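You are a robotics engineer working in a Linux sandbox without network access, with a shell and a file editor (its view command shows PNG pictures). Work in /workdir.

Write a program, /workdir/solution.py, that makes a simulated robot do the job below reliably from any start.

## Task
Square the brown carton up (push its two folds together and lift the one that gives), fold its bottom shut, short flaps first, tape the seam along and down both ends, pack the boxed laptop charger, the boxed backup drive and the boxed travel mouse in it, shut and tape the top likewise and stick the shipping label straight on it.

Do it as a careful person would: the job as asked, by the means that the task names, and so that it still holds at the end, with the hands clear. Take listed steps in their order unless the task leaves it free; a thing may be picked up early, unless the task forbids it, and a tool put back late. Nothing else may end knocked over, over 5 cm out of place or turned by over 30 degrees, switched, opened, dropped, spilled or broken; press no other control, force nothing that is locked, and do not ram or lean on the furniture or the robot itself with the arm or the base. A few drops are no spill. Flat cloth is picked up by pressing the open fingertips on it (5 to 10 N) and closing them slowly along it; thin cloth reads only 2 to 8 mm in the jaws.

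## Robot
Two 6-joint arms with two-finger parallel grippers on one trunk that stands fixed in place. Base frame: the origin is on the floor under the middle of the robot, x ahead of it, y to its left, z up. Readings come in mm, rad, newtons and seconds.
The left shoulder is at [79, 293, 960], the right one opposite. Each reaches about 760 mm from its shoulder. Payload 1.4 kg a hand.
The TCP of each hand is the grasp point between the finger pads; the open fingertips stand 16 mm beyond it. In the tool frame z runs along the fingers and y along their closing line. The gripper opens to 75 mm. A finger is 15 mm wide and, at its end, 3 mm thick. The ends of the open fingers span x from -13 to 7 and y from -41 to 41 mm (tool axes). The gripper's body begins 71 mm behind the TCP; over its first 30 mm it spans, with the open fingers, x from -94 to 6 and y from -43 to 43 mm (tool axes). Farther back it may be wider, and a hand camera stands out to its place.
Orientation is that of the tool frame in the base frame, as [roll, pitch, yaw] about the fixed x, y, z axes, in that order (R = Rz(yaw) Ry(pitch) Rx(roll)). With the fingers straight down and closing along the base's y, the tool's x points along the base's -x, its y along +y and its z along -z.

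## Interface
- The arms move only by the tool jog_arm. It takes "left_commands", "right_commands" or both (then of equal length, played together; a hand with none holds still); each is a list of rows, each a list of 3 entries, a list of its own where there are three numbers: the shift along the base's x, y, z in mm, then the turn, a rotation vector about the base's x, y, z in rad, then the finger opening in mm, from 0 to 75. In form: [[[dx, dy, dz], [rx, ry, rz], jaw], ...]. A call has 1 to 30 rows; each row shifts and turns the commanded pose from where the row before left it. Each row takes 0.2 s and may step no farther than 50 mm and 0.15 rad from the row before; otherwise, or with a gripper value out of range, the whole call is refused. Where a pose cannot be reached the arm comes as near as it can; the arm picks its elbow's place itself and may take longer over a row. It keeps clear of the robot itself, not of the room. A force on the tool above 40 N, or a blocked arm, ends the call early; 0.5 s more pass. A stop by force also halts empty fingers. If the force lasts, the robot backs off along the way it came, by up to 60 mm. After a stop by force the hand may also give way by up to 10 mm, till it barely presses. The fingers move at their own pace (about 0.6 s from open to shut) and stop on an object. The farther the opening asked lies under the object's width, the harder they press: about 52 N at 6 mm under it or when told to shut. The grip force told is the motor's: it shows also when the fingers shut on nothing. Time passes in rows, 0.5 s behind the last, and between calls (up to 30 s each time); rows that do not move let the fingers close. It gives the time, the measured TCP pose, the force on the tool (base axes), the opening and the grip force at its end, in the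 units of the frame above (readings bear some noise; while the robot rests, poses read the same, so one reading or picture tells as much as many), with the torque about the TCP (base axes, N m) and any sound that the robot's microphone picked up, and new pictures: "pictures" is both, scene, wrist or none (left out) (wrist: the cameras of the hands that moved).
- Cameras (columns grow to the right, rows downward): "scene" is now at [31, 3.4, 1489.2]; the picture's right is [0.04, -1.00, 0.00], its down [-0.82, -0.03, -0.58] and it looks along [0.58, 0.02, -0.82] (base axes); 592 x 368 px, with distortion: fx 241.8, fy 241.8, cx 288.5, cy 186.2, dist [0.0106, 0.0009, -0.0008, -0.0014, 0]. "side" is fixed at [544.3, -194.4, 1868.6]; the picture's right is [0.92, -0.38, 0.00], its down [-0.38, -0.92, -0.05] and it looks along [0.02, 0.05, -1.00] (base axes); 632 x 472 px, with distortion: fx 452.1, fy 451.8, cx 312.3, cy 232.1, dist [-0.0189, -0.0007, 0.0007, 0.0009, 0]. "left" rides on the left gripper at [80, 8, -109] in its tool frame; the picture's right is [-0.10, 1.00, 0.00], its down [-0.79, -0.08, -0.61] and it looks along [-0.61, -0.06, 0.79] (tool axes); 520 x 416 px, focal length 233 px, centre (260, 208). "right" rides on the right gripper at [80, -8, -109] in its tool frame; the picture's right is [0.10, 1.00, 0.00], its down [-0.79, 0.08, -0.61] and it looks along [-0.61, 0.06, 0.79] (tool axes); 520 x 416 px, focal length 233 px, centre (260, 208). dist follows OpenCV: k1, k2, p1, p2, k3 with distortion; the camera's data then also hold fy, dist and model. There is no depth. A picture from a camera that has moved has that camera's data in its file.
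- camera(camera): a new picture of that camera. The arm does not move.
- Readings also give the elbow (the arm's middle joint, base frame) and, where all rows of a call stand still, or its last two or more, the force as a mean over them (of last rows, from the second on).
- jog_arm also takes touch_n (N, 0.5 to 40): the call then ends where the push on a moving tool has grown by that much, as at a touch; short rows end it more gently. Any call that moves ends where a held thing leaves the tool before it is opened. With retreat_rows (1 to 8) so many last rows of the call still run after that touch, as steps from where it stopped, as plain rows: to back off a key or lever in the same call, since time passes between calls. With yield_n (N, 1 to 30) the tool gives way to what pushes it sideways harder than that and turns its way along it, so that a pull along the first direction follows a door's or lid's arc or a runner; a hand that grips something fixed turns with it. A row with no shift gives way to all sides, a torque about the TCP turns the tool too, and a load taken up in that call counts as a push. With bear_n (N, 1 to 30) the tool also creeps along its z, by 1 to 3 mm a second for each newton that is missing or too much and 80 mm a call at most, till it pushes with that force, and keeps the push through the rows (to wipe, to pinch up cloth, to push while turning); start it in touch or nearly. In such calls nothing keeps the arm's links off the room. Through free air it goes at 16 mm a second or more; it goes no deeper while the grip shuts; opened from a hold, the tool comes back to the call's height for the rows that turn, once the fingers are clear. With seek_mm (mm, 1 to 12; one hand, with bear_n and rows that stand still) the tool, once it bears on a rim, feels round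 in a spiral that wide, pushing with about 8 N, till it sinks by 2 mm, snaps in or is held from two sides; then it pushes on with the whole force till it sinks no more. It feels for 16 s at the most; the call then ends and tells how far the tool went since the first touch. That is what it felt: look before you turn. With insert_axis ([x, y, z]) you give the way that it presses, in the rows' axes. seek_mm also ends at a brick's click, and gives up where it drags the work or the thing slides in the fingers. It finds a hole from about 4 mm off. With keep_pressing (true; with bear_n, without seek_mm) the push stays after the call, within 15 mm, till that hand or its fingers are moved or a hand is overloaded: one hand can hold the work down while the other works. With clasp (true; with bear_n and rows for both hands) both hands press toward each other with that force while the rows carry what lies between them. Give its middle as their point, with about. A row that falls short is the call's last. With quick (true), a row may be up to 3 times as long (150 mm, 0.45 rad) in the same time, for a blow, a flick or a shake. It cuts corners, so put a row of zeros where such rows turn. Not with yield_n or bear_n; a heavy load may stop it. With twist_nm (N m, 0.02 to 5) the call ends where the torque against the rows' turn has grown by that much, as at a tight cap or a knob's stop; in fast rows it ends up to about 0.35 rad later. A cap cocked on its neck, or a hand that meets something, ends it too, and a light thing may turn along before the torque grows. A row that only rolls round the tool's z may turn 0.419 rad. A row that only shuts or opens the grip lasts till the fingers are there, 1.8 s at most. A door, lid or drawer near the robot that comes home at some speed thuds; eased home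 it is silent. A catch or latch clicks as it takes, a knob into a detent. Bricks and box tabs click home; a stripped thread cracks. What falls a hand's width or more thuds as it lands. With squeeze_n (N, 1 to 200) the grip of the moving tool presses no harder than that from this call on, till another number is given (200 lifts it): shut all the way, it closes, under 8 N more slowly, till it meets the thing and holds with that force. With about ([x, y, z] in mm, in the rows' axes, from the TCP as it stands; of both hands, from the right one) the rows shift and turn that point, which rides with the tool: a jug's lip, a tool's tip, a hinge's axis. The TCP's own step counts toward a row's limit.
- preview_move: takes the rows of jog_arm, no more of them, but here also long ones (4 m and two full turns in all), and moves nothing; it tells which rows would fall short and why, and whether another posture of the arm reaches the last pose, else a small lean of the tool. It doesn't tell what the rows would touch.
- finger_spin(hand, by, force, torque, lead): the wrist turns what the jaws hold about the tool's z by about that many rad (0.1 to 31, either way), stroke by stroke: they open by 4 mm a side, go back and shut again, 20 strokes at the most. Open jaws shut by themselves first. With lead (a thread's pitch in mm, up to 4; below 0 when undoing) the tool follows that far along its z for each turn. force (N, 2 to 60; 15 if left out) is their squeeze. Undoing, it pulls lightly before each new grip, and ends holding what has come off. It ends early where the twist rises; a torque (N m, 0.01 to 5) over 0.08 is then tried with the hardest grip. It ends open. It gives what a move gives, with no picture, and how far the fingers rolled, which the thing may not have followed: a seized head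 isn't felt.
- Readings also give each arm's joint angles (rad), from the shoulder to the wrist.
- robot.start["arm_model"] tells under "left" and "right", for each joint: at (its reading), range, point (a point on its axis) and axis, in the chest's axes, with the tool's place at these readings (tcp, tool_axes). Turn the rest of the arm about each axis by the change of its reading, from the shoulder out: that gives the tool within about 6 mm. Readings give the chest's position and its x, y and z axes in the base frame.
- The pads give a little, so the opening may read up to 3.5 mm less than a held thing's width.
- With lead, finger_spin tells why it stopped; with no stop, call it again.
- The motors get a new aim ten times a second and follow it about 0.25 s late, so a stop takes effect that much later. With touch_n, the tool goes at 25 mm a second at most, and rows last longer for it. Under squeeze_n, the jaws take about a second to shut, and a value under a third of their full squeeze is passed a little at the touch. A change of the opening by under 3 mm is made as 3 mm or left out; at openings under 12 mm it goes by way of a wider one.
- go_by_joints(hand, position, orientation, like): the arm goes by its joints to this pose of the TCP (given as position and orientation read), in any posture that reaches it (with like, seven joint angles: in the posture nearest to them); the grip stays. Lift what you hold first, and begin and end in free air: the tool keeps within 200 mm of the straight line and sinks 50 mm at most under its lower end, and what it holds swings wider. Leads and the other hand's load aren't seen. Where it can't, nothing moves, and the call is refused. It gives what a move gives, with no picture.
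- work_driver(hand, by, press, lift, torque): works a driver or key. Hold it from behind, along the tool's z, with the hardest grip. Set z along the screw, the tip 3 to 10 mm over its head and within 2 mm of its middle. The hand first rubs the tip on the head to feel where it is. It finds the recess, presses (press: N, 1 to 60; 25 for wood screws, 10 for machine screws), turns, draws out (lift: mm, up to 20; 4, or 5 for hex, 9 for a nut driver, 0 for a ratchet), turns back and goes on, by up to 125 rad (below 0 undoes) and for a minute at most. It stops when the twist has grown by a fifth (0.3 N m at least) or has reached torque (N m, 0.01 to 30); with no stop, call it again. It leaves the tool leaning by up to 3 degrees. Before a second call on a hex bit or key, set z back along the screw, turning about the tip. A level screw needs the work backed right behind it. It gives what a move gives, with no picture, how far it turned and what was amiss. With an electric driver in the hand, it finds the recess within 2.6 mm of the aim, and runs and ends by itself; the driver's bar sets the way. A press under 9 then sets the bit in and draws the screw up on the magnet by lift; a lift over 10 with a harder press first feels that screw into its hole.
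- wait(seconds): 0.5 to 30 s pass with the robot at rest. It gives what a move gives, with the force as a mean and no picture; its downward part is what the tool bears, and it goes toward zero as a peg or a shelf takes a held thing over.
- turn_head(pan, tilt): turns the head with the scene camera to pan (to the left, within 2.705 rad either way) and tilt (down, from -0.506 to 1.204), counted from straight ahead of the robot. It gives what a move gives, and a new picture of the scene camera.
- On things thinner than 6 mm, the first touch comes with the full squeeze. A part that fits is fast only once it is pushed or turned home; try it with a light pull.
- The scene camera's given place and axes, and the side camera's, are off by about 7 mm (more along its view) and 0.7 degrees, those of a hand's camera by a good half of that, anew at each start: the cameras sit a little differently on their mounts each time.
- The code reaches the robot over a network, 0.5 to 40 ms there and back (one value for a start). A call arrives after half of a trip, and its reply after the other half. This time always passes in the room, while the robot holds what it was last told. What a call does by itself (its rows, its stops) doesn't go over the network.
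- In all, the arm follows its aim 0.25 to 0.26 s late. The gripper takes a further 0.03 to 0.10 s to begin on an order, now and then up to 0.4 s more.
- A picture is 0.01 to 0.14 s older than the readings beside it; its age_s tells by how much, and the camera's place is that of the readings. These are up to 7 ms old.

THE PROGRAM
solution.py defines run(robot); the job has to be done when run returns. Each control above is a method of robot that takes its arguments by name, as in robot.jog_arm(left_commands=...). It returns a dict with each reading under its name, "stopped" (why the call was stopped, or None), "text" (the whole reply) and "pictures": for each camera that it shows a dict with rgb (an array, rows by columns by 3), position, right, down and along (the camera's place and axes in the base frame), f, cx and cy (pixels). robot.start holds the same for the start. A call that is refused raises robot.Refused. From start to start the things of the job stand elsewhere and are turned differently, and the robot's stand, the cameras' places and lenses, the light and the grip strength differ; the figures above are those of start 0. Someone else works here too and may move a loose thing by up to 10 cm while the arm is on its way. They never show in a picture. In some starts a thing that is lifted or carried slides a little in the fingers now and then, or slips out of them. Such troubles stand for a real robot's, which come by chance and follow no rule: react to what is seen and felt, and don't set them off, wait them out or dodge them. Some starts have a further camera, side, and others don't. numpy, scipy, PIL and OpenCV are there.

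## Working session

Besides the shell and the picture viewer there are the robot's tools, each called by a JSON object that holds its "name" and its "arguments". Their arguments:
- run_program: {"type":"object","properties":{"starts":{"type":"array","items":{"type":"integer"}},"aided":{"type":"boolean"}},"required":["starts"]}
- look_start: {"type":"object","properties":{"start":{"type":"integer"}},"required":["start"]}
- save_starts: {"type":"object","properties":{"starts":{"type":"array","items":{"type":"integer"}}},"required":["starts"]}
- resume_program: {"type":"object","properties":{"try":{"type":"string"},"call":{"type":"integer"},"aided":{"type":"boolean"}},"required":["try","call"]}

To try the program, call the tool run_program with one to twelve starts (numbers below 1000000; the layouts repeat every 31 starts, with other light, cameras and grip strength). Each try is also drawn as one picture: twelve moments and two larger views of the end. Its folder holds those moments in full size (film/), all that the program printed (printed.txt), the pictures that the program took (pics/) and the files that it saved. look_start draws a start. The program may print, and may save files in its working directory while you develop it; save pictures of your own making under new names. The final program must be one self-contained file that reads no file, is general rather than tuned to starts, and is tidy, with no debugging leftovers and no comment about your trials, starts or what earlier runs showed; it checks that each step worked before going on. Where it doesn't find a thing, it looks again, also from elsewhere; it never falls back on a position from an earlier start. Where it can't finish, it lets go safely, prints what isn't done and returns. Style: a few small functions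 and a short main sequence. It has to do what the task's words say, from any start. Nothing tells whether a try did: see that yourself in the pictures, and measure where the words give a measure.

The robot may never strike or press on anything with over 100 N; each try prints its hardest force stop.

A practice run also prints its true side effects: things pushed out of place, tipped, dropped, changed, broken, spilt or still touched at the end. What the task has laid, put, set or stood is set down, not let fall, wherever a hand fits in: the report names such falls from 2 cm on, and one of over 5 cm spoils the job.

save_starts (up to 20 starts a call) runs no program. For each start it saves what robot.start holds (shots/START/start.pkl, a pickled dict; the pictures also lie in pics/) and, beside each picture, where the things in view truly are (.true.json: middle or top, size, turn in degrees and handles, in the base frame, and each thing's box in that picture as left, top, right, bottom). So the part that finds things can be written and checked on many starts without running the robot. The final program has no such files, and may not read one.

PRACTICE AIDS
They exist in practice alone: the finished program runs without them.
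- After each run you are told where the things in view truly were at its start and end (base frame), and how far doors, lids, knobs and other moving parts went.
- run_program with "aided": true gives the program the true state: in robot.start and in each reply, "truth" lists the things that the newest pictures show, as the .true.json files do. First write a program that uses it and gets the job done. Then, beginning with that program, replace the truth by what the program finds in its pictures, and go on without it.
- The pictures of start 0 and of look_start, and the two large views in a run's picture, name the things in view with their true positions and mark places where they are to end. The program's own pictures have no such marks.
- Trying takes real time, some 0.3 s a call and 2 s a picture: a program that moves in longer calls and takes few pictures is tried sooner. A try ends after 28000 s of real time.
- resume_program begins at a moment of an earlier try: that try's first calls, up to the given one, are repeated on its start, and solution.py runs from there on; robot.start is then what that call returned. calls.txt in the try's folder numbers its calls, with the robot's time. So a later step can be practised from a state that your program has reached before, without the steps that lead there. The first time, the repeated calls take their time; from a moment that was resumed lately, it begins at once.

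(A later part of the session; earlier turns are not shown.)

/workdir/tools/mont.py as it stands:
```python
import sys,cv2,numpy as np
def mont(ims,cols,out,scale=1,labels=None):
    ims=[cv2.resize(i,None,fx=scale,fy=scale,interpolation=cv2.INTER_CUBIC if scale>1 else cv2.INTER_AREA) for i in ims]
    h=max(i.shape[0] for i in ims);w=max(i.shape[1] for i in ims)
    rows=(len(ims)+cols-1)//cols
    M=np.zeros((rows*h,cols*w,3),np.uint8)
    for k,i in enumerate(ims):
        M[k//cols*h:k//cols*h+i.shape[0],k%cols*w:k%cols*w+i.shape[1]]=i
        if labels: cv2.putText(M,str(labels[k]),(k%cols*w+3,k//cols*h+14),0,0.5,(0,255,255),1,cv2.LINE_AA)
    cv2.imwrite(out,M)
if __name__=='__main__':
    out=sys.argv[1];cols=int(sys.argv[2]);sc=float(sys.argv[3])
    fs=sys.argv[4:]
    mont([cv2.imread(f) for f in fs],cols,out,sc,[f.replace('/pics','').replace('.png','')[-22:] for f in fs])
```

{"name": "run_program", "arguments": {"starts": [55,57,58,60,82,84,56,59,61,62], "aided": true}}

```text
start 55: the program ran to its end; ended at 1343 s after 811 calls; force stops 1, the hardest at 41 N; side effects: none; picture: runs/146_start55/film.png
truly, at the start (base frame, mm): boxed laptop charger middle [419.0, 189.0, 757.0], turned -89.0 degrees; brown carton inside top [448.0, -119.0, 818.0], turned -90.0 degrees; boxed backup drive middle [520.0, 74.0, 752.0], turned -35.0 degrees; boxed travel mouse middle [464.0, 325.0, 758.0], turned -55.0 degrees; shipping label middle [646.0, 159.0, 815.0], turned -90.0 degrees; brown carton left bottom flap middle [407.0, -89.0, 748.0], turned to 0.0 degrees (shut 90.0, open 0.0); brown carton front bottom flap middle [404.0, -119.0, 742.0], turned to 0.0 degrees (shut 90.0, open 0.0); brown carton back bottom flap middle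 [403.0, -269.0, 751.0], turned to 0.0 degrees (shut 90.0, open 0.0); brown carton left wall middle [487.0, -89.0, 748.0], turned to 2.0 degrees (shut 90.0, open 0.0); brown carton back wall middle [487.0, -269.0, 751.0], turned to 178.0 degrees (shut 90.0, open 0.0); brown carton left top flap middle [567.0, -89.0, 748.0], turned to 0.0 degrees (shut 90.0, open 0.0); brown carton front top flap middle [571.0, -119.0, 742.0], turned to 0.0 degrees (shut 90.0, open 0.0); brown carton back top flap middle [571.0, -269.0, 751.0], turned to 0.0 degrees (shut 90.0, open 0.0); label feeder middle [672.0, 159.0, 777.0], turned -90.0 degrees
truly, at the end (base frame, mm): brown carton middle [486.0, -48.0, 787.0], turned -59.0 degrees; boxed laptop charger middle [392.0, -114.0, 764.0], turned 121.0 degrees; boxed travel mouse middle [453.0, -73.0, 789.0], turned -59.0 degrees; shipping label middle [646.0, 159.0, 815.0], turned -90.0 degrees; red tape gun middle [445.0, -608.0, 769.0], turned 33.0 degrees
truly, parts that move: brown carton left bottom flap turns from 90 (shut) to 0 (open) degrees: 0 at the start, 0 to 94.6 on the way, 89.7 at the end; brown carton front bottom flap turns from 90 (shut) to 0 (open) degrees: 0 at the start, -7.1 to 90.3 on the way, 90 at the end; brown carton back bottom flap turns from 90 (shut) to 0 (open) degrees: 0 at the start, -24.1 to 90.3 on the way, 90 at the end; brown carton left wall turns from 90 (shut) to 0 (open) degrees: 2 at the start, 2 to 135 on the way, 89.9 at the end; brown carton back wall turns from 90 (shut) to 0 (open) degrees: 178 at the start, 45 to 178 on the way, 90.1 at the end; brown carton left top flap turns from 90 (shut) to 0 (open) degrees: 0 at the start, 0 to 92.1 on the way, 86.6 at the end; brown carton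 front top flap turns from 90 (shut) to 0 (open) degrees: 0 at the start, -27.2 to 90.3 on the way, 46.1 at the end; brown carton back top flap turns from 90 (shut) to 0 (open) degrees: 0 at the start, -8.4 to 90.3 on the way, 45.9 at the end

start 57: the program ran to its end; ended at 1608 s after 995 calls; force stops 0; side effects: none; picture: runs/146_start57/film.png
truly, at the start (base frame, mm): boxed laptop charger middle [401.0, 109.0, 757.0], turned 5.0 degrees; brown carton inside top [478.0, -103.0, 818.0], turned -97.0 degrees; boxed backup drive middle [542.0, 112.0, 752.0], turned -84.0 degrees; boxed travel mouse middle [488.0, 261.0, 758.0], turned 66.0 degrees; shipping label middle [639.0, 67.0, 815.0], turned -94.0 degrees; brown carton front bottom flap middle [434.0, -98.0, 742.0], turned to 0.0 degrees (shut 90.0, open 0.0); brown carton left bottom flap middle [442.0, -68.0, 748.0], turned to 0.0 degrees (shut 90.0, open 0.0); brown carton back bottom flap middle [417.0, -246.0, 751.0], turned to 0.0 degrees (shut 90.0, open 0.0); brown carton left wall middle [521.0, -78.0, 748.0], turned to 2.0 degrees (shut 90.0, open 0.0); brown carton back wall middle [500.0, -256.0, 751.0], turned to 178.0 degrees (shut 90.0, open 0.0); brown carton left top flap middle [601.0, -87.0, 748.0], turned to 0.0 degrees (shut 90.0, open 0.0); brown carton front top flap middle [601.0, -117.0, 742.0], turned to 0.0 degrees (shut 90.0, open 0.0); brown carton back top flap middle [583.0, -266.0, 751.0], turned to 0.0 degrees (shut 90.0, open 0.0); label feeder middle [665.0, 65.0, 777.0], turned -94.0 degrees
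truly, at the end (base frame, mm): brown carton middle [525.0, -111.0, 787.0], turned -48.0 degrees; shipping label middle [455.0, -171.0, 835.0], turned -138.0 degrees
truly, parts that move: brown carton front bottom flap turns from 90 (shut) to 0 (open) degrees: 0 at the start, -7.9 to 90.3 on the way, 90 at the end; brown carton left bottom flap turns from 90 (shut) to 0 (open) degrees: 0 at the start, 0 to 93.6 on the way, 89.7 at the end; brown carton back bottom flap turns from 90 (shut) to 0 (open) degrees: 0 at the start, -24.6 to 90.3 on the way, 90 at the end; brown carton left wall turns from 90 (shut) to 0 (open) degrees: 2 at the start, 2 to 135 on the way, 89.9 at the end; brown carton back wall turns from 90 (shut) to 0 (open) degrees: 178 at the start, 45 to 178 on the way, 90.1 at the end; brown carton left top flap turns from 90 (shut) to 0 (open) degrees: 0 at the start, 0 to 90.4 on the way, 89.9 at the end; brown carton front top flap turns from 90 (shut) to 0 (open) degrees: 0 at the start, -25.9 to 90.3 on the way, 90.2 at the end; brown carton back top flap turns from 90 (shut) to 0 (open) degrees: 0 at the start, -7.4 to 90.3 on the way, 90.2 at the end

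start 58: the program ran to its end; ended at 1493 s after 926 calls; force stops 0; side effects: none; picture: runs/146_start58/film.png
truly, at the start (base frame, mm): boxed laptop charger middle [439.0, 90.0, 757.0], turned 80.0 degrees; brown carton inside top [474.0, -122.0, 818.0], turned -92.0 degrees; boxed backup drive middle [536.0, 127.0, 752.0], turned 74.0 degrees; boxed travel mouse middle [435.0, 234.0, 758.0], turned -76.0 degrees; shipping label middle [659.0, 93.0, 815.0], turned -94.0 degrees; brown carton left bottom flap middle [435.0, -91.0, 748.0], turned to 0.0 degrees (shut 90.0, open 0.0); brown carton front bottom flap middle [430.0, -120.0, 742.0], turned to 0.0 degrees (shut 90.0, open 0.0); brown carton back bottom flap middle [424.0, -270.0, 751.0], turned to 0.0 degrees (shut 90.0, open 0.0); brown carton left wall middle [515.0, -94.0, 748.0], turned to 2.0 degrees (shut 90.0, open 0.0); brown carton back wall middle [508.0, -274.0, 751.0], turned to 178.0 degrees (shut 90.0, open 0.0); brown carton left top flap middle [595.0, -97.0, 748.0], turned to 0.0 degrees (shut 90.0, open 0.0); label feeder middle [685.0, 91.0, 777.0], turned -94.0 degrees; brown carton front top flap middle [597.0, -127.0, 742.0], turned to 0.0 degrees (shut 90.0, open 0.0)
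truly, at the end (base frame, mm): brown carton middle [521.0, -114.0, 787.0], turned -48.0 degrees; shipping label middle [449.0, -176.0, 835.0], turned -139.0 degrees
truly, parts that move: brown carton left bottom flap turns from 90 (shut) to 0 (open) degrees: 0 at the start, 0 to 93 on the way, 89.7 at the end; brown carton front bottom flap turns from 90 (shut) to 0 (open) degrees: 0 at the start, -7 to 90.3 on the way, 90 at the end; brown carton back bottom flap turns from 90 (shut) to 0 (open) degrees: 0 at the start, -23.8 to 90.3 on the way, 90 at the end; brown carton left wall turns from 90 (shut) to 0 (open) degrees: 2 at the start, 2 to 135 on the way, 89.9 at the end; brown carton back wall turns from 90 (shut) to 0 (open) degrees: 178 at the start, 45 to 178 on the way, 90.1 at the end; brown carton left top flap turns from 90 (shut) to 0 (open) degrees: 0 at the start, 0 to 91.8 on the way, 89.9 at the end; brown carton front top flap turns from 90 (shut) to 0 (open) degrees: 0 at the start, -25.5 to 90.3 on the way, 90.2 at the end; brown carton back top flap turns from 90 (shut) to 0 (open) degrees: 0 at the start, -8 to 90.3 on the way, 90.2 at the end

start 60: the program ran to its end; ended at 1442 s after 850 calls; force stops 0; side effects: carton back top is still touched; carton front top is still touched; picture: runs/146_start60/film.png
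truly, at the start (base frame, mm): brown carton middle [525.0, -211.0, 742.0], turned -75.0 degrees; boxed laptop charger middle [437.0, 112.0, 757.0], turned 98.0 degrees; brown carton inside top [487.0, -222.0, 818.0], turned -75.0 degrees; boxed backup drive middle [543.0, 65.0, 752.0], turned -122.0 degrees; boxed travel mouse middle [469.0, 271.0, 758.0], turned -34.0 degrees; shipping label middle [671.0, 59.0, 815.0], turned -80.0 degrees; brown carton left bottom flap middle [440.0, -203.0, 748.0], turned to 0.0 degrees (shut 90.0, open 0.0); brown carton front bottom flap middle [444.0, -234.0, 742.0], turned to 0.0 degrees (shut 90.0, open 0.0); brown carton left wall middle [517.0, -182.0, 748.0], turned to 2.0 degrees (shut 90.0, open 0.0); brown carton back bottom flap middle [484.0, -378.0, 751.0], turned to 0.0 degrees (shut 90.0, open 0.0); brown carton left top flap middle [594.0, -161.0, 748.0], turned to 0.0 degrees (shut 90.0, open 0.0); brown carton front top flap middle [606.0, -189.0, 742.0], turned to 0.0 degrees (shut 90.0, open 0.0); brown carton back wall middle [564.0, -356.0, 751.0], turned to 178.0 degrees (shut 90.0, open 0.0); brown carton back top flap middle [645.0, -334.0, 751.0], turned to 0.0 degrees (shut 90.0, open 0.0); label feeder middle [697.0, 63.0, 777.0], turned -80.0 degrees
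truly, at the end (base frame, mm): brown carton middle [530.0, -120.0, 787.0], turned -47.0 degrees; boxed laptop charger middle [453.0, -200.0, 764.0], turned 132.0 degrees; boxed travel mouse middle [497.0, -151.0, 789.0], turned -48.0 degrees; shipping label middle [671.0, 59.0, 815.0], turned -80.0 degrees; brown carton left top flap middle [427.0, -121.0, 830.0], turned to 89.1 degrees (shut 90.0, open 0.0); brown carton front top flap middle [503.0, -145.0, 839.0], turned to 80.5 degrees (shut 90.0, open 0.0); brown carton back top flap middle [445.0, -198.0, 839.0], turned to 80.8 degrees (shut 90.0, open 0.0); brown carton left wall middle [401.0, -93.0, 787.0], turned to 89.9 degrees (shut 90.0, open 0.0); red tape gun middle [623.0, -455.0, 769.0], turned 112.0 degrees; brown carton back wall middle [417.0, -224.0, 787.0], turned to 90.1 degrees (shut 90.0, open 0.0); brown carton right top flap middle [520.0, -222.0, 830.0], turned to 89.1 degrees (shut 90.0, open 0.0); brown carton right bottom flap middle [520.0, -222.0, 745.0], turned to 89.7 degrees (shut 90.0, open 0.0); brown carton right wall middle [546.0, -251.0, 787.0], turned to 89.9 degrees (shut 90.0, open 0.0); carton leaflet middle [901.0, -324.0, 873.0], turned -83.0 degrees; label feeder middle [697.0, 63.0, 777.0], turned -80.0 degrees; yellow screen cloth middle [838.0, -784.0, 761.0], its own corners [[842.0, -675.0, 742.0], [891.0, -755.0, 747.0], [763.0, -886.0, 741.0], [794.0, -751.0, 741.0]], 21% lying open
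truly, parts that move: brown carton left bottom flap turns from 90 (shut) to 0 (open) degrees: 0 at the start, 0 to 90.4 on the way, 89.7 at the end; brown carton front bottom flap turns from 90 (shut) to 0 (open) degrees: 0 at the start, -7.4 to 90.3 on the way, 90 at the end; brown carton left wall turns from 90 (shut) to 0 (open) degrees: 2 at the start, 2 to 135 on the way, 89.9 at the end; brown carton back bottom flap turns from 90 (shut) to 0 (open) degrees: 0 at the start, -24.2 to 90.3 on the way, 90 at the end; brown carton left top flap turns from 90 (shut) to 0 (open) degrees: 0 at the start, 0 to 91.5 on the way, 89.1 at the end; brown carton front top flap turns from 90 (shut) to 0 (open) degrees: 0 at the start, -27.7 to 90.3 on the way, 80.5 at the end; brown carton back wall turns from 90 (shut) to 0 (open) degrees: 178 at the start, 45 to 178 on the way, 90.1 at the end; brown carton back top flap turns from 90 (shut) to 0 (open) degrees: 0 at the start, -7.8 to 90.3 on the way, 80.8 at the end

start 82: the program ran to its end; ended at 1491 s after 912 calls; force stops 0; side effects: none; picture: runs/146_start82/film.png
truly, at the start (base frame, mm): brown carton middle [447.0, -81.0, 742.0], turned -96.0 degrees; boxed laptop charger middle [343.0, 148.0, 757.0], turned -44.0 degrees; brown carton inside top [408.0, -77.0, 818.0], turned -96.0 degrees; boxed backup drive middle [468.0, 143.0, 752.0], turned -111.0 degrees; boxed travel mouse middle [393.0, 283.0, 758.0], turned -171.0 degrees; shipping label middle [666.0, 164.0, 815.0], turned -99.0 degrees; brown carton front bottom flap middle [364.0, -72.0, 742.0], turned to 0.0 degrees (shut 90.0, open 0.0); brown carton left bottom flap middle [371.0, -42.0, 748.0], turned to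 0.0 degrees (shut 90.0, open 0.0); brown carton back bottom flap middle [348.0, -221.0, 751.0], turned to 0.0 degrees (shut 90.0, open 0.0); brown carton left wall middle [451.0, -51.0, 748.0], turned to 2.0 degrees (shut 90.0, open 0.0); brown carton back wall middle [431.0, -230.0, 751.0], turned to 178.0 degrees (shut 90.0, open 0.0); brown carton left top flap middle [530.0, -60.0, 748.0], turned to 0.0 degrees (shut 90.0, open 0.0); brown carton front top flap middle [531.0, -90.0, 742.0], turned to 0.0 degrees (shut 90.0, open 0.0); brown carton back top flap middle [514.0, -239.0, 751.0], turned to 0.0 degrees (shut 90.0, open 0.0)
truly, at the end (base frame, mm): brown carton middle [526.0, -109.0, 787.0], turned -47.0 degrees; shipping label middle [455.0, -173.0, 835.0], turned -137.0 degrees
truly, parts that move: brown carton front bottom flap turns from 90 (shut) to 0 (open) degrees: 0 at the start, -7.3 to 90.3 on the way, 90 at the end; brown carton left bottom flap turns from 90 (shut) to 0 (open) degrees: 0 at the start, 0 to 94 on the way, 89.7 at the end; brown carton back bottom flap turns from 90 (shut) to 0 (open) degrees: 0 at the start, -24.1 to 90.3 on the way, 90 at the end; brown carton left wall turns from 90 (shut) to 0 (open) degrees: 2 at the start, 2 to 135 on the way, 89.9 at the end; brown carton back wall turns from 90 (shut) to 0 (open) degrees: 178 at the start, 45 to 178 on the way, 90.1 at the end; brown carton left top flap turns from 90 (shut) to 0 (open) degrees: 0 at the start, 0 to 95.1 on the way, 89.9 at the end; brown carton front top flap turns from 90 (shut) to 0 (open) degrees: 0 at the start, -27.4 to 90.3 on the way, 90.2 at the end; brown carton back top flap turns from 90 (shut) to 0 (open) degrees: 0 at the start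, -7.7 to 90.3 on the way, 90.2 at the end

start 84: the program ran to its end; ended at 174 s after 82 calls; force stops 0; side effects: none; picture: runs/146_start84/film.png
truly, at the start (base frame, mm): boxed laptop charger middle [501.0, 96.0, 757.0], turned -127.0 degrees; brown carton inside top [394.0, -63.0, 818.0], turned -136.0 degrees; boxed backup drive middle [570.0, 31.0, 752.0], turned 54.0 degrees; boxed travel mouse middle [585.0, 184.0, 758.0], turned -29.0 degrees; shipping label middle [639.0, -45.0, 815.0], turned -135.0 degrees; brown carton back wall middle [313.0, -195.0, 751.0], turned to 178.0 degrees (shut 90.0, open 0.0); brown carton back bottom flap middle [255.0, -134.0, 751.0], turned to 0.0 degrees (shut 90.0, open 0.0); brown carton back top flap middle [371.0, -256.0, 751.0], turned to 0.0 degrees (shut 90.0, open 0.0); brown carton front bottom flap middle [364.0, -31.0, 742.0], turned to 0.0 degrees (shut 90.0, open 0.0); brown carton left wall middle [443.0, -71.0, 748.0], turned to 2.0 degrees (shut 90.0, open 0.0); brown carton left bottom flap middle [388.0, -13.0, 748.0], turned to 0.0 degrees (shut 90.0, open 0.0); brown carton front top flap middle [479.0, -152.0, 742.0], turned to 0.0 degrees (shut 90.0, open 0.0); brown carton left top flap middle [498.0, -129.0, 748.0], turned to 0.0 degrees (shut 90.0, open 0.0); carton leaflet middle [634.0, -379.0, 873.0], turned -140.0 degrees; red tape gun middle [185.0, -522.0, 769.0], turned -30.0 degrees
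truly, at the end (base frame, mm): brown carton middle [421.0, -91.0, 742.0], turned -136.0 degrees; boxed laptop charger middle [501.0, 96.0, 757.0], turned -127.0 degrees; brown carton inside top [394.0, -63.0, 818.0], turned -136.0 degrees; boxed backup drive middle [570.0, 31.0, 752.0], turned 54.0 degrees; boxed travel mouse middle [585.0, 184.0, 758.0], turned -29.0 degrees; shipping label middle [639.0, -45.0, 815.0], turned -135.0 degrees
truly, parts that move: brown carton back wall turns from 90 (shut) to 0 (open) degrees: 178 at the start, 178 to 178 on the way, 178 at the end; brown carton back bottom flap turns from 90 (shut) to 0 (open) degrees: 0 at the start, 0 to 0 on the way, 0 at the end; brown carton back top flap turns from 90 (shut) to 0 (open) degrees: 0 at the start, 0 to 0 on the way, 0 at the end; brown carton front bottom flap turns from 90 (shut) to 0 (open) degrees: 0 at the start, 0 to 0 on the way, 0 at the end; brown carton left wall turns from 90 (shut) to 0 (open) degrees: 2 at the start, 2 to 2 on the way, 2 at the end; brown carton left bottom flap turns from 90 (shut) to 0 (open) degrees: 0 at the start, 0 to 0 on the way, 0 at the end; brown carton front top flap turns from 90 (shut) to 0 (open) degrees: 0 at the start, 0 to 0 on the way, 0 at the end; brown carton left top flap turns from 90 (shut) to 0 (open) degrees: 0 at the start, 0 to 0 on the way, 0 at the end

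start 56: the program ran to its end; ended at 443 s after 259 calls; force stops 0; side effects: carton front bottom is still touched; picture: runs/146_start56/film.png
truly, at the start (base frame, mm): boxed laptop charger middle [453.0, 49.0, 757.0], turned -1.0 degrees; brown carton inside top [529.0, -184.0, 818.0], turned -115.0 degrees; boxed backup drive middle [630.0, 90.0, 752.0], turned -29.0 degrees; boxed travel mouse middle [487.0, 214.0, 758.0], turned -118.0 degrees; shipping label middle [753.0, 65.0, 815.0], turned -94.0 degrees; brown carton front bottom flap middle [489.0, -166.0, 742.0], turned to 0.0 degrees (shut 90.0, open 0.0); brown carton back bottom flap middle [426.0, -302.0, 751.0], turned to 0.0 degrees (shut 90.0, open 0.0); brown carton left bottom flap middle [505.0, -140.0, 748.0], turned to 0.0 degrees (shut 90.0, open 0.0); brown carton right bottom flap middle [417.0, -331.0, 744.0], turned to -0.0 degrees (shut 90.0, open 0.0); brown carton left wall middle [578.0, -174.0, 748.0], turned to 2.0 degrees (shut 90.0, open 0.0); brown carton back wall middle [502.0, -337.0, 751.0], turned to 178.0 degrees (shut 90.0, open 0.0); brown carton left top flap middle [650.0, -207.0, 748.0], turned to 0.0 degrees (shut 90.0, open 0.0); brown carton front top flap middle [641.0, -236.0, 742.0], turned to 0.0 degrees (shut 90.0, open 0.0); brown carton back top flap middle [578.0, -372.0, 751.0], turned to 0.0 degrees (shut 90.0, open 0.0)
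truly, at the end (base frame, mm): brown carton middle [430.0, -234.0, 857.0], turned -48.0 degrees; boxed laptop charger middle [453.0, 49.0, 757.0], turned -1.0 degrees; brown carton inside top [485.0, -184.0, 901.0], turned -48.0 degrees; boxed backup drive middle [630.0, 90.0, 752.0], turned -29.0 degrees; boxed travel mouse middle [487.0, 214.0, 758.0], turned -118.0 degrees; shipping label middle [753.0, 65.0, 815.0], turned -94.0 degrees; brown carton left bottom flap middle [429.0, -135.0, 941.0], turned to 1.1 degrees (shut 90.0, open 0.0); brown carton front bottom flap middle [426.0, -238.0, 941.0], turned to -0.3 degrees (shut 90.0, open 0.0); brown carton right bottom flap middle [564.0, -276.0, 937.0], turned to 29.0 degrees (shut 90.0, open 0.0); brown carton left wall middle [432.0, -131.0, 861.0], turned to 65.2 degrees (shut 90.0, open 0.0); brown carton right wall middle [573.0, -291.0, 861.0], turned to 65.2 degrees (shut 90.0, open 0.0); brown carton back bottom flap middle [577.0, -186.0, 949.0], turned to -11.2 degrees (shut 90.0, open 0.0); brown carton back wall middle [576.0, -188.0, 866.0], turned to 114.8 degrees (shut 90.0, open 0.0); brown carton left top flap middle [434.0, -123.0, 782.0], turned to -6.9 degrees (shut 90.0, open 0.0); brown carton front top flap middle [442.0, -223.0, 776.0], turned to 17.1 degrees (shut 90.0, open 0.0); brown carton right top flap middle [577.0, -288.0, 781.0], turned to -1.3 degrees (shut 90.0, open 0.0)
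truly, parts that move: brown carton front bottom flap turns from 90 (shut) to 0 (open) degrees: 0 at the start, -3.2 to 1.5 on the way, -0.3 at the end; brown carton back bottom flap turns from 90 (shut) to 0 (open) degrees: 0 at the start, -26 to 0.2 on the way, -11.2 at the end; brown carton left bottom flap turns from 90 (shut) to 0 (open) degrees: 0 at the start, -0.4 to 14.9 on the way, 1.1 at the end; brown carton right bottom flap turns from 90 (shut) to 0 (open) degrees: -0 at the start, -0 to 81.5 on the way, 29 at the end; brown carton left wall turns from 90 (shut) to 0 (open) degrees: 2 at the start, 2 to 135 on the way, 65.2 at the end; brown carton back wall turns from 90 (shut) to 0 (open) degrees: 178 at the start, 45 to 178 on the way, 114.8 at the end; brown carton left top flap turns from 90 (shut) to 0 (open) degrees: 0 at the start, -11.5 to 0.4 on the way, -6.9 at the end; brown carton front top flap turns from 90 (shut) to 0 (open) degrees: 0 at the start, 0 to 31.2 on the way, 17.1 at the end

start 59: the program ran to its end; ended at 1600 s after 994 calls; force stops 0; side effects: none; picture: runs/146_start59/film.png
truly, at the start (base frame, mm): brown carton middle [450.0, -103.0, 742.0], turned 5.0 degrees; boxed laptop charger middle [358.0, 155.0, 757.0], turned 96.0 degrees; brown carton inside top [454.0, -142.0, 818.0], turned 5.0 degrees; boxed backup drive middle [485.0, 177.0, 752.0], turned 33.0 degrees; boxed travel mouse middle [436.0, 341.0, 758.0], turned 125.0 degrees; shipping label middle [605.0, 185.0, 815.0], turned -77.0 degrees; brown carton left top flap middle [413.0, -26.0, 748.0], turned to 0.0 degrees (shut 90.0, open 0.0); brown carton left wall middle [420.0, -106.0, 748.0], turned to 2.0 degrees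 (shut 90.0, open 0.0); brown carton front top flap middle [443.0, -19.0, 742.0], turned to 0.0 degrees (shut 90.0, open 0.0); brown carton left bottom flap middle [428.0, -185.0, 748.0], turned to 0.0 degrees (shut 90.0, open 0.0); brown carton front bottom flap middle [458.0, -186.0, 742.0], turned to 0.0 degrees (shut 90.0, open 0.0); brown carton back top flap middle [592.0, -6.0, 751.0], turned to 0.0 degrees (shut 90.0, open 0.0); brown carton back wall middle [600.0, -89.0, 751.0], turned to 178.0 degrees (shut 90.0, open 0.0); brown carton back bottom flap middle [607.0, -173.0, 751.0], turned to 0.0 degrees (shut 90.0, open 0.0); brown carton right top flap middle [622.0, -7.0, 744.0], turned to -0.0 degrees (shut 90.0, open 0.0)
truly, at the end (base frame, mm): brown carton middle [531.0, -120.0, 787.0], turned -48.0 degrees; shipping label middle [463.0, -180.0, 836.0], turned -139.0 degrees
truly, parts that move: brown carton left top flap turns from 90 (shut) to 0 (open) degrees: 0 at the start, 0 to 92.7 on the way, 89.9 at the end; brown carton left wall turns from 90 (shut) to 0 (open) degrees: 2 at the start, 2 to 135 on the way, 89.9 at the end; brown carton front top flap turns from 90 (shut) to 0 (open) degrees: 0 at the start, -26.8 to 90.3 on the way, 90.2 at the end; brown carton left bottom flap turns from 90 (shut) to 0 (open) degrees: 0 at the start, 0 to 95.6 on the way, 89.7 at the end; brown carton front bottom flap turns from 90 (shut) to 0 (open) degrees: 0 at the start, -7.2 to 90.3 on the way, 90 at the end; brown carton back top flap turns from 90 (shut) to 0 (open) degrees: 0 at the start, -7.1 to 90.3 on the way, 90.2 at the end; brown carton back wall turns from 90 (shut) to 0 (open) degrees: 178 at the start, 45 to 178 on the way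, 90.1 at the end; brown carton back bottom flap turns from 90 (shut) to 0 (open) degrees: 0 at the start, -23.7 to 90.3 on the way, 90 at the end

start 61: the program ran to its end; ended at 1479 s after 915 calls; force stops 0; side effects: none; picture: runs/146_start61/film.png
truly, at the start (base frame, mm): boxed laptop charger middle [352.0, 30.0, 757.0], turned -112.0 degrees; brown carton inside top [408.0, -226.0, 818.0], turned -86.0 degrees; boxed backup drive middle [470.0, 136.0, 752.0], turned -105.0 degrees; boxed travel mouse middle [419.0, 272.0, 758.0], turned 74.0 degrees; shipping label middle [559.0, 92.0, 815.0], turned -92.0 degrees; brown carton left bottom flap middle [366.0, -198.0, 748.0], turned to 0.0 degrees (shut 90.0, open 0.0); brown carton front bottom flap middle [364.0, -229.0, 742.0], turned to 0.0 degrees (shut 90.0, open 0.0); brown carton left wall middle [445.0, -193.0, 748.0], turned to 2.0 degrees (shut 90.0, open 0.0); brown carton back bottom flap middle [374.0, -378.0, 751.0], turned to 0.0 degrees (shut 90.0, open 0.0); brown carton back wall middle [458.0, -372.0, 751.0], turned to 178.0 degrees (shut 90.0, open 0.0); brown carton left top flap middle [525.0, -187.0, 748.0], turned to 0.0 degrees (shut 90.0, open 0.0); brown carton front top flap middle [531.0, -217.0, 742.0], turned to 0.0 degrees (shut 90.0, open 0.0); brown carton back top flap middle [542.0, -367.0, 751.0], turned to 0.0 degrees (shut 90.0, open 0.0); label feeder middle [584.0, 92.0, 777.0], turned -92.0 degrees; red tape gun middle [534.0, -522.0, 769.0], turned -17.0 degrees
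truly, at the end (base frame, mm): brown carton middle [521.0, -112.0, 787.0], turned -47.0 degrees; shipping label middle [449.0, -172.0, 835.0], turned -138.0 degrees
truly, parts that move: brown carton left bottom flap turns from 90 (shut) to 0 (open) degrees: 0 at the start, 0 to 95.2 on the way, 89.7 at the end; brown carton front bottom flap turns from 90 (shut) to 0 (open) degrees: 0 at the start, -7.3 to 90.3 on the way, 90 at the end; brown carton left wall turns from 90 (shut) to 0 (open) degrees: 2 at the start, 2 to 135 on the way, 89.9 at the end; brown carton back bottom flap turns from 90 (shut) to 0 (open) degrees: 0 at the start, -25.7 to 90.3 on the way, 90 at the end; brown carton back wall turns from 90 (shut) to 0 (open) degrees: 178 at the start, 45 to 178 on the way, 90.1 at the end; brown carton left top flap turns from 90 (shut) to 0 (open) degrees: 0 at the start, 0 to 92.1 on the way, 89.9 at the end; brown carton front top flap turns from 90 (shut) to 0 (open) degrees: 0 at the start, -27.5 to 90.3 on the way, 90.2 at the end; brown carton back top flap turns from 90 (shut) to 0 (open) degrees: 0 at the start, -7.7 to 90.3 on the way, 90.2 at the end

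start 62: the program ran to its end; ended at 1033 s after 615 calls; force stops 0; side effects: none; picture: runs/146_start62/film.png
truly, at the start (base frame, mm): brown carton middle [526.0, -158.0, 742.0], turned -86.0 degrees; boxed laptop charger middle [401.0, 106.0, 757.0], turned 69.0 degrees; brown carton inside top [486.0, -161.0, 818.0], turned -86.0 degrees; boxed backup drive middle [509.0, 51.0, 752.0], turned 73.0 degrees; boxed travel mouse middle [490.0, 237.0, 758.0], turned 179.0 degrees; shipping label middle [607.0, 66.0, 815.0], turned -94.0 degrees; brown carton left bottom flap middle [444.0, -134.0, 748.0], turned to 0.0 degrees (shut 90.0, open 0.0); brown carton front bottom flap middle [442.0, -165.0, 742.0], turned to 0.0 degrees (shut 90.0, open 0.0); brown carton back bottom flap middle [454.0, -314.0, 751.0], turned to 0.0 degrees (shut 90.0, open 0.0); brown carton left wall middle [523.0, -128.0, 748.0], turned to 2.0 degrees (shut 90.0, open 0.0); brown carton back wall middle [537.0, -308.0, 751.0], turned to 178.0 degrees (shut 90.0, open 0.0); brown carton left top flap middle [603.0, -122.0, 748.0], turned to 0.0 degrees (shut 90.0, open 0.0); brown carton front top flap middle [609.0, -152.0, 742.0], turned to 0.0 degrees (shut 90.0, open 0.0); label feeder middle [633.0, 64.0, 777.0], turned -94.0 degrees
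truly, at the end (base frame, mm): brown carton middle [513.0, -121.0, 787.0], turned -46.0 degrees; boxed laptop charger middle [437.0, -203.0, 764.0], turned 133.0 degrees; brown carton inside top [458.0, -175.0, 748.0], turned -46.0 degrees; boxed backup drive middle [484.0, -154.0, 759.0], turned 135.0 degrees; boxed travel mouse middle [430.0, 122.0, 758.0], turned 137.0 degrees; shipping label middle [607.0, 66.0, 815.0], turned -94.0 degrees
truly, parts that move: brown carton left bottom flap turns from 90 (shut) to 0 (open) degrees: 0 at the start, 0 to 92.4 on the way, 89.9 at the end; brown carton front bottom flap turns from 90 (shut) to 0 (open) degrees: 0 at the start, -7.3 to 90.3 on the way, 90.2 at the end; brown carton back bottom flap turns from 90 (shut) to 0 (open) degrees: 0 at the start, -24.2 to 90.3 on the way, 90.2 at the end; brown carton left wall turns from 90 (shut) to 0 (open) degrees: 2 at the start, 2 to 135 on the way, 89.9 at the end; brown carton back wall turns from 90 (shut) to 0 (open) degrees: 178 at the start, 45 to 178 on the way, 90.1 at the end; brown carton left top flap turns from 90 (shut) to 0 (open) degrees: 0 at the start, 0 to 0 on the way, 0 at the end; brown carton front top flap turns from 90 (shut) to 0 (open) degrees: 0 at the start, -27.9 to 3.4 on the way, -5.4 at the end; brown carton back top flap turns from 90 (shut) to 0 (open) degrees: 0 at the start, -0.2 to 4.5 on the way, 1.1 at the end
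```

```bash
cd /workdir; tools/sm 146 "FAILED|RETRY|TROUBLE|RELOC|SHORT" | cut -c1-260
```

```text
== 146_start55 9 fold the long top flaps call 778 t 1278.2
 # RETRY charger the charger is not in the fingers
 TROUBLE stopped in row 7 (left hand): the held thing left the tool; the commanded pose is now the measured o [] [array([421, 80, 828])]
 # RETRY drive stopped in row 7 (left hand): the held thing left the tool; the commanded pose is now the measured one
 TROUBLE stopped in row 4 (left hand): the force on the tool passed its limit at 41 N (the readings are from [] [array([421, 81, 763])]
FAILED Trouble('the roller has left its track') [('steps', 145), ('tape_seam', 1951), ('run_tape', 1927), ('to', 1857)]
== 146_start56 2 stand it bottom up call 174 t 338.4
 # RETRY press 0 [-1. -1.4 -15.7]
 # RETRY press 0 [-3.6 1.8 -16.6]
 # RETRY press 0 [-3.8 -0.7 -15.3]
FAILED Trouble('a flap does not go down') [('steps', 145), ('shut_short_flaps', 1718), ('press_flap', 1652)]
== 146_start57 12 put the tape gun back call 995 t 1608.2
 TROUBLE stopped in row 11 (right hand): the held thing left the tool; the commanded pose is now the measured [] [array([358, -680, 818])]
 # RETRY gun stopped in row 11 (right hand): the held thing left the tool; the commanded pose is now the measured one
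 # RETRY carton the carton does not give
 # RETRY charger the charger has been moved
== 146_start58 12 put the tape gun back call 926 t 1492.8
== 146_start59 12 put the tape gun back call 994 t 1599.9
 TROUBLE stopped in row 7 (right hand): the held thing left the tool; the commanded pose is now the measured [] [array([360, 64, 836])]
 # RETRY mouse stopped in row 7 (right hand): the held thing left the tool; the commanded pose is now the measured one
== 146_start60 9 fold the long top flaps call 792 t 1303.2
 # RETRY mouse the mouse is not in the fingers
 TROUBLE stopped in row 9 (left hand): the held thing left the tool; the commanded pose is now the measured o [] [array([434, 111, 837])]
 # RETRY mouse stopped in row 9 (left hand): the held thing left the tool; the commanded pose is now the measured one
 TROUBLE stopped in row 5 (right hand): the held thing left the tool; the commanded pose is now the measured [] [array([619, -367, 1084])]
 # RETRY gun stopped in row 5 (right hand): the held thing left the tool; the commanded pose is now the measured one
 TROUBLE stopped in row 9 (right hand): the force on the tool changed by as much as was asked; the commanded [] [array([713, -461, 809])]
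 # RETRY gun stopped in row 9 (right hand): the force on the tool changed by as much as was asked; the commanded pose now lies on the row's line, as far along as the tool got
 TROUBLE stopped in row 9 (right hand): the force on the tool changed by as much as was asked; the commanded [] [array([707, -465, 800])]
 # RETRY gun stopped in row 9 (right hand): the force on the tool changed by as much as was asked; the commanded pose now lies on the row's line, as far along as the tool got
 TROUBLE stopped in row 9 (right hand): the force on the tool changed by as much as was asked; the commanded [] [array([704, -470, 799])]
FAILED Trouble("stopped in row 9 (right hand): the force on the tool changed by as much as was asked; the commanded pose now lies on the row's line, as far a [('steps', 145), ('tape_seam', 1949), ('persist', 1137), ('bring_gun', 1
== 146_start61 12 put the tape gun back call 915 t 1478.7
== 146_start62 6 turn the carton over call 478 t 790.1
 TROUBLE stopped in row 9 (left hand): the held thing left the tool; the commanded pose is now the measured o [] [array([400, 78, 835])]
 # RETRY mouse stopped in row 9 (left hand): the held thing left the tool; the commanded pose is now the measured one
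 # RETRY mouse the left hand finds no room
 # RETRY mouse the left hand finds no room
FAILED Trouble('the left hand finds no room') [('steps', 145), ('pack_all', 2134), ('persist', 1137), ('pack', 2125), ('hand_over', 2099), ('pick_item', 2068)]
== 146_start82 12 put the tape gun back call 912 t 1491.1
== 146_start84 
FAILED Trouble('the gun is not to be found') [('steps', 145), ('survey', 1030), ('seek', 1050)]
```

```bash
cd /workdir; grep "#" runs/146_start84/log.txt | cut -c1-200 | head -30; grep "find" runs/136_start53/log.txt | head -8; ls runs/146_start84/pics/*.png | tail -9 | xargs -n1 basename | tr '\n' ' '
```

```text
   # find mat [ 445. -110.  -45.] 0.21 0
   # find carton [ 420.  -75. -132.] 0.71 0
   # find gun [ 220. -535.  -36.] 0.34 0
   # find feeder [ 635.  -40. -132.] 0.71 0
   # find charger [500. 100.  54.] 0.8 0
   # find drive [565.  35.  54.] 0.66 0
   # find mouse [580. 190. 150.] 0.73 0
   # fits {'mat': 0.66, 'carton': 0.58, 'feeder': 0.28, 'charger': 0.66, 'drive': 0.42, 'mouse': 0.71}
   # edge -44 186 errs  ch [-1.8  4.   0.7] dr [-2.3  5.2  0.6] mo [-2.2  5.3  0.5] fe [-1.4  6.3  0.8] ca [ 0.   3.5 -0.2]
   # ease left 25 (-24, 55, 0)
   # find gun [ 225. -530.  -30.] 0.29 0
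   # ease right 25 (0, 55, 0)
   # find gun [ 225. -530.  -30.] 0.29 0
   # ease right 25 (42, 55, 0)
   # find gun [ 225. -530.  -30.] 0.29 0
   # ease left 25 (-43, 55, 0)
   # find gun [ 225. -530.  -30.] 0.29 0
   # find mat [ 435. -130.  -45.] 0.21
   # find carton [ 420. -100. -138.] 0.71
   # find gun [ 215. -535.  -36.] 0.46
   # find feeder [ 635.  -45. -132.] 0.71
   # find charger [495.  90.  54.] 0.8
   # find drive [565.  30.  54.] 0.64
   # find mouse [580. 180. 150.] 0.72
MARK 0 find the things call 61 t 132.7
069_right.png 073_right.png 077_right.png 085_scene.png 088_left.png 093_right.png 098_right.png 103_left.png 106_side.png 
```

```bash
cd /workdir; ls runs/146_start84/pics/*.png | xargs -n1 basename | tr '\n' ' '; python3 tools/mont.py /tmp/o.png 5 0.7 runs/146_start84/pics/085_scene.png $(ls runs/146_start84/pics/0[4-7]*_right.png | head -9)
```

```text
000_left.png 000_right.png 000_scene.png 000_side.png 004_scene.png 008_left.png 012_left.png 015_left.png 019_left.png 023_left.png 027_left.png 031_left.png 035_left.png 039_left.png 045_right.png 049_right.png 053_right.png 057_right.png 061_right.png 065_right.png 069_right.png 073_right.png 077_right.png 085_scene.png 088_left.png 093_right.png 098_right.png 103_left.png 106_side.png 
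```

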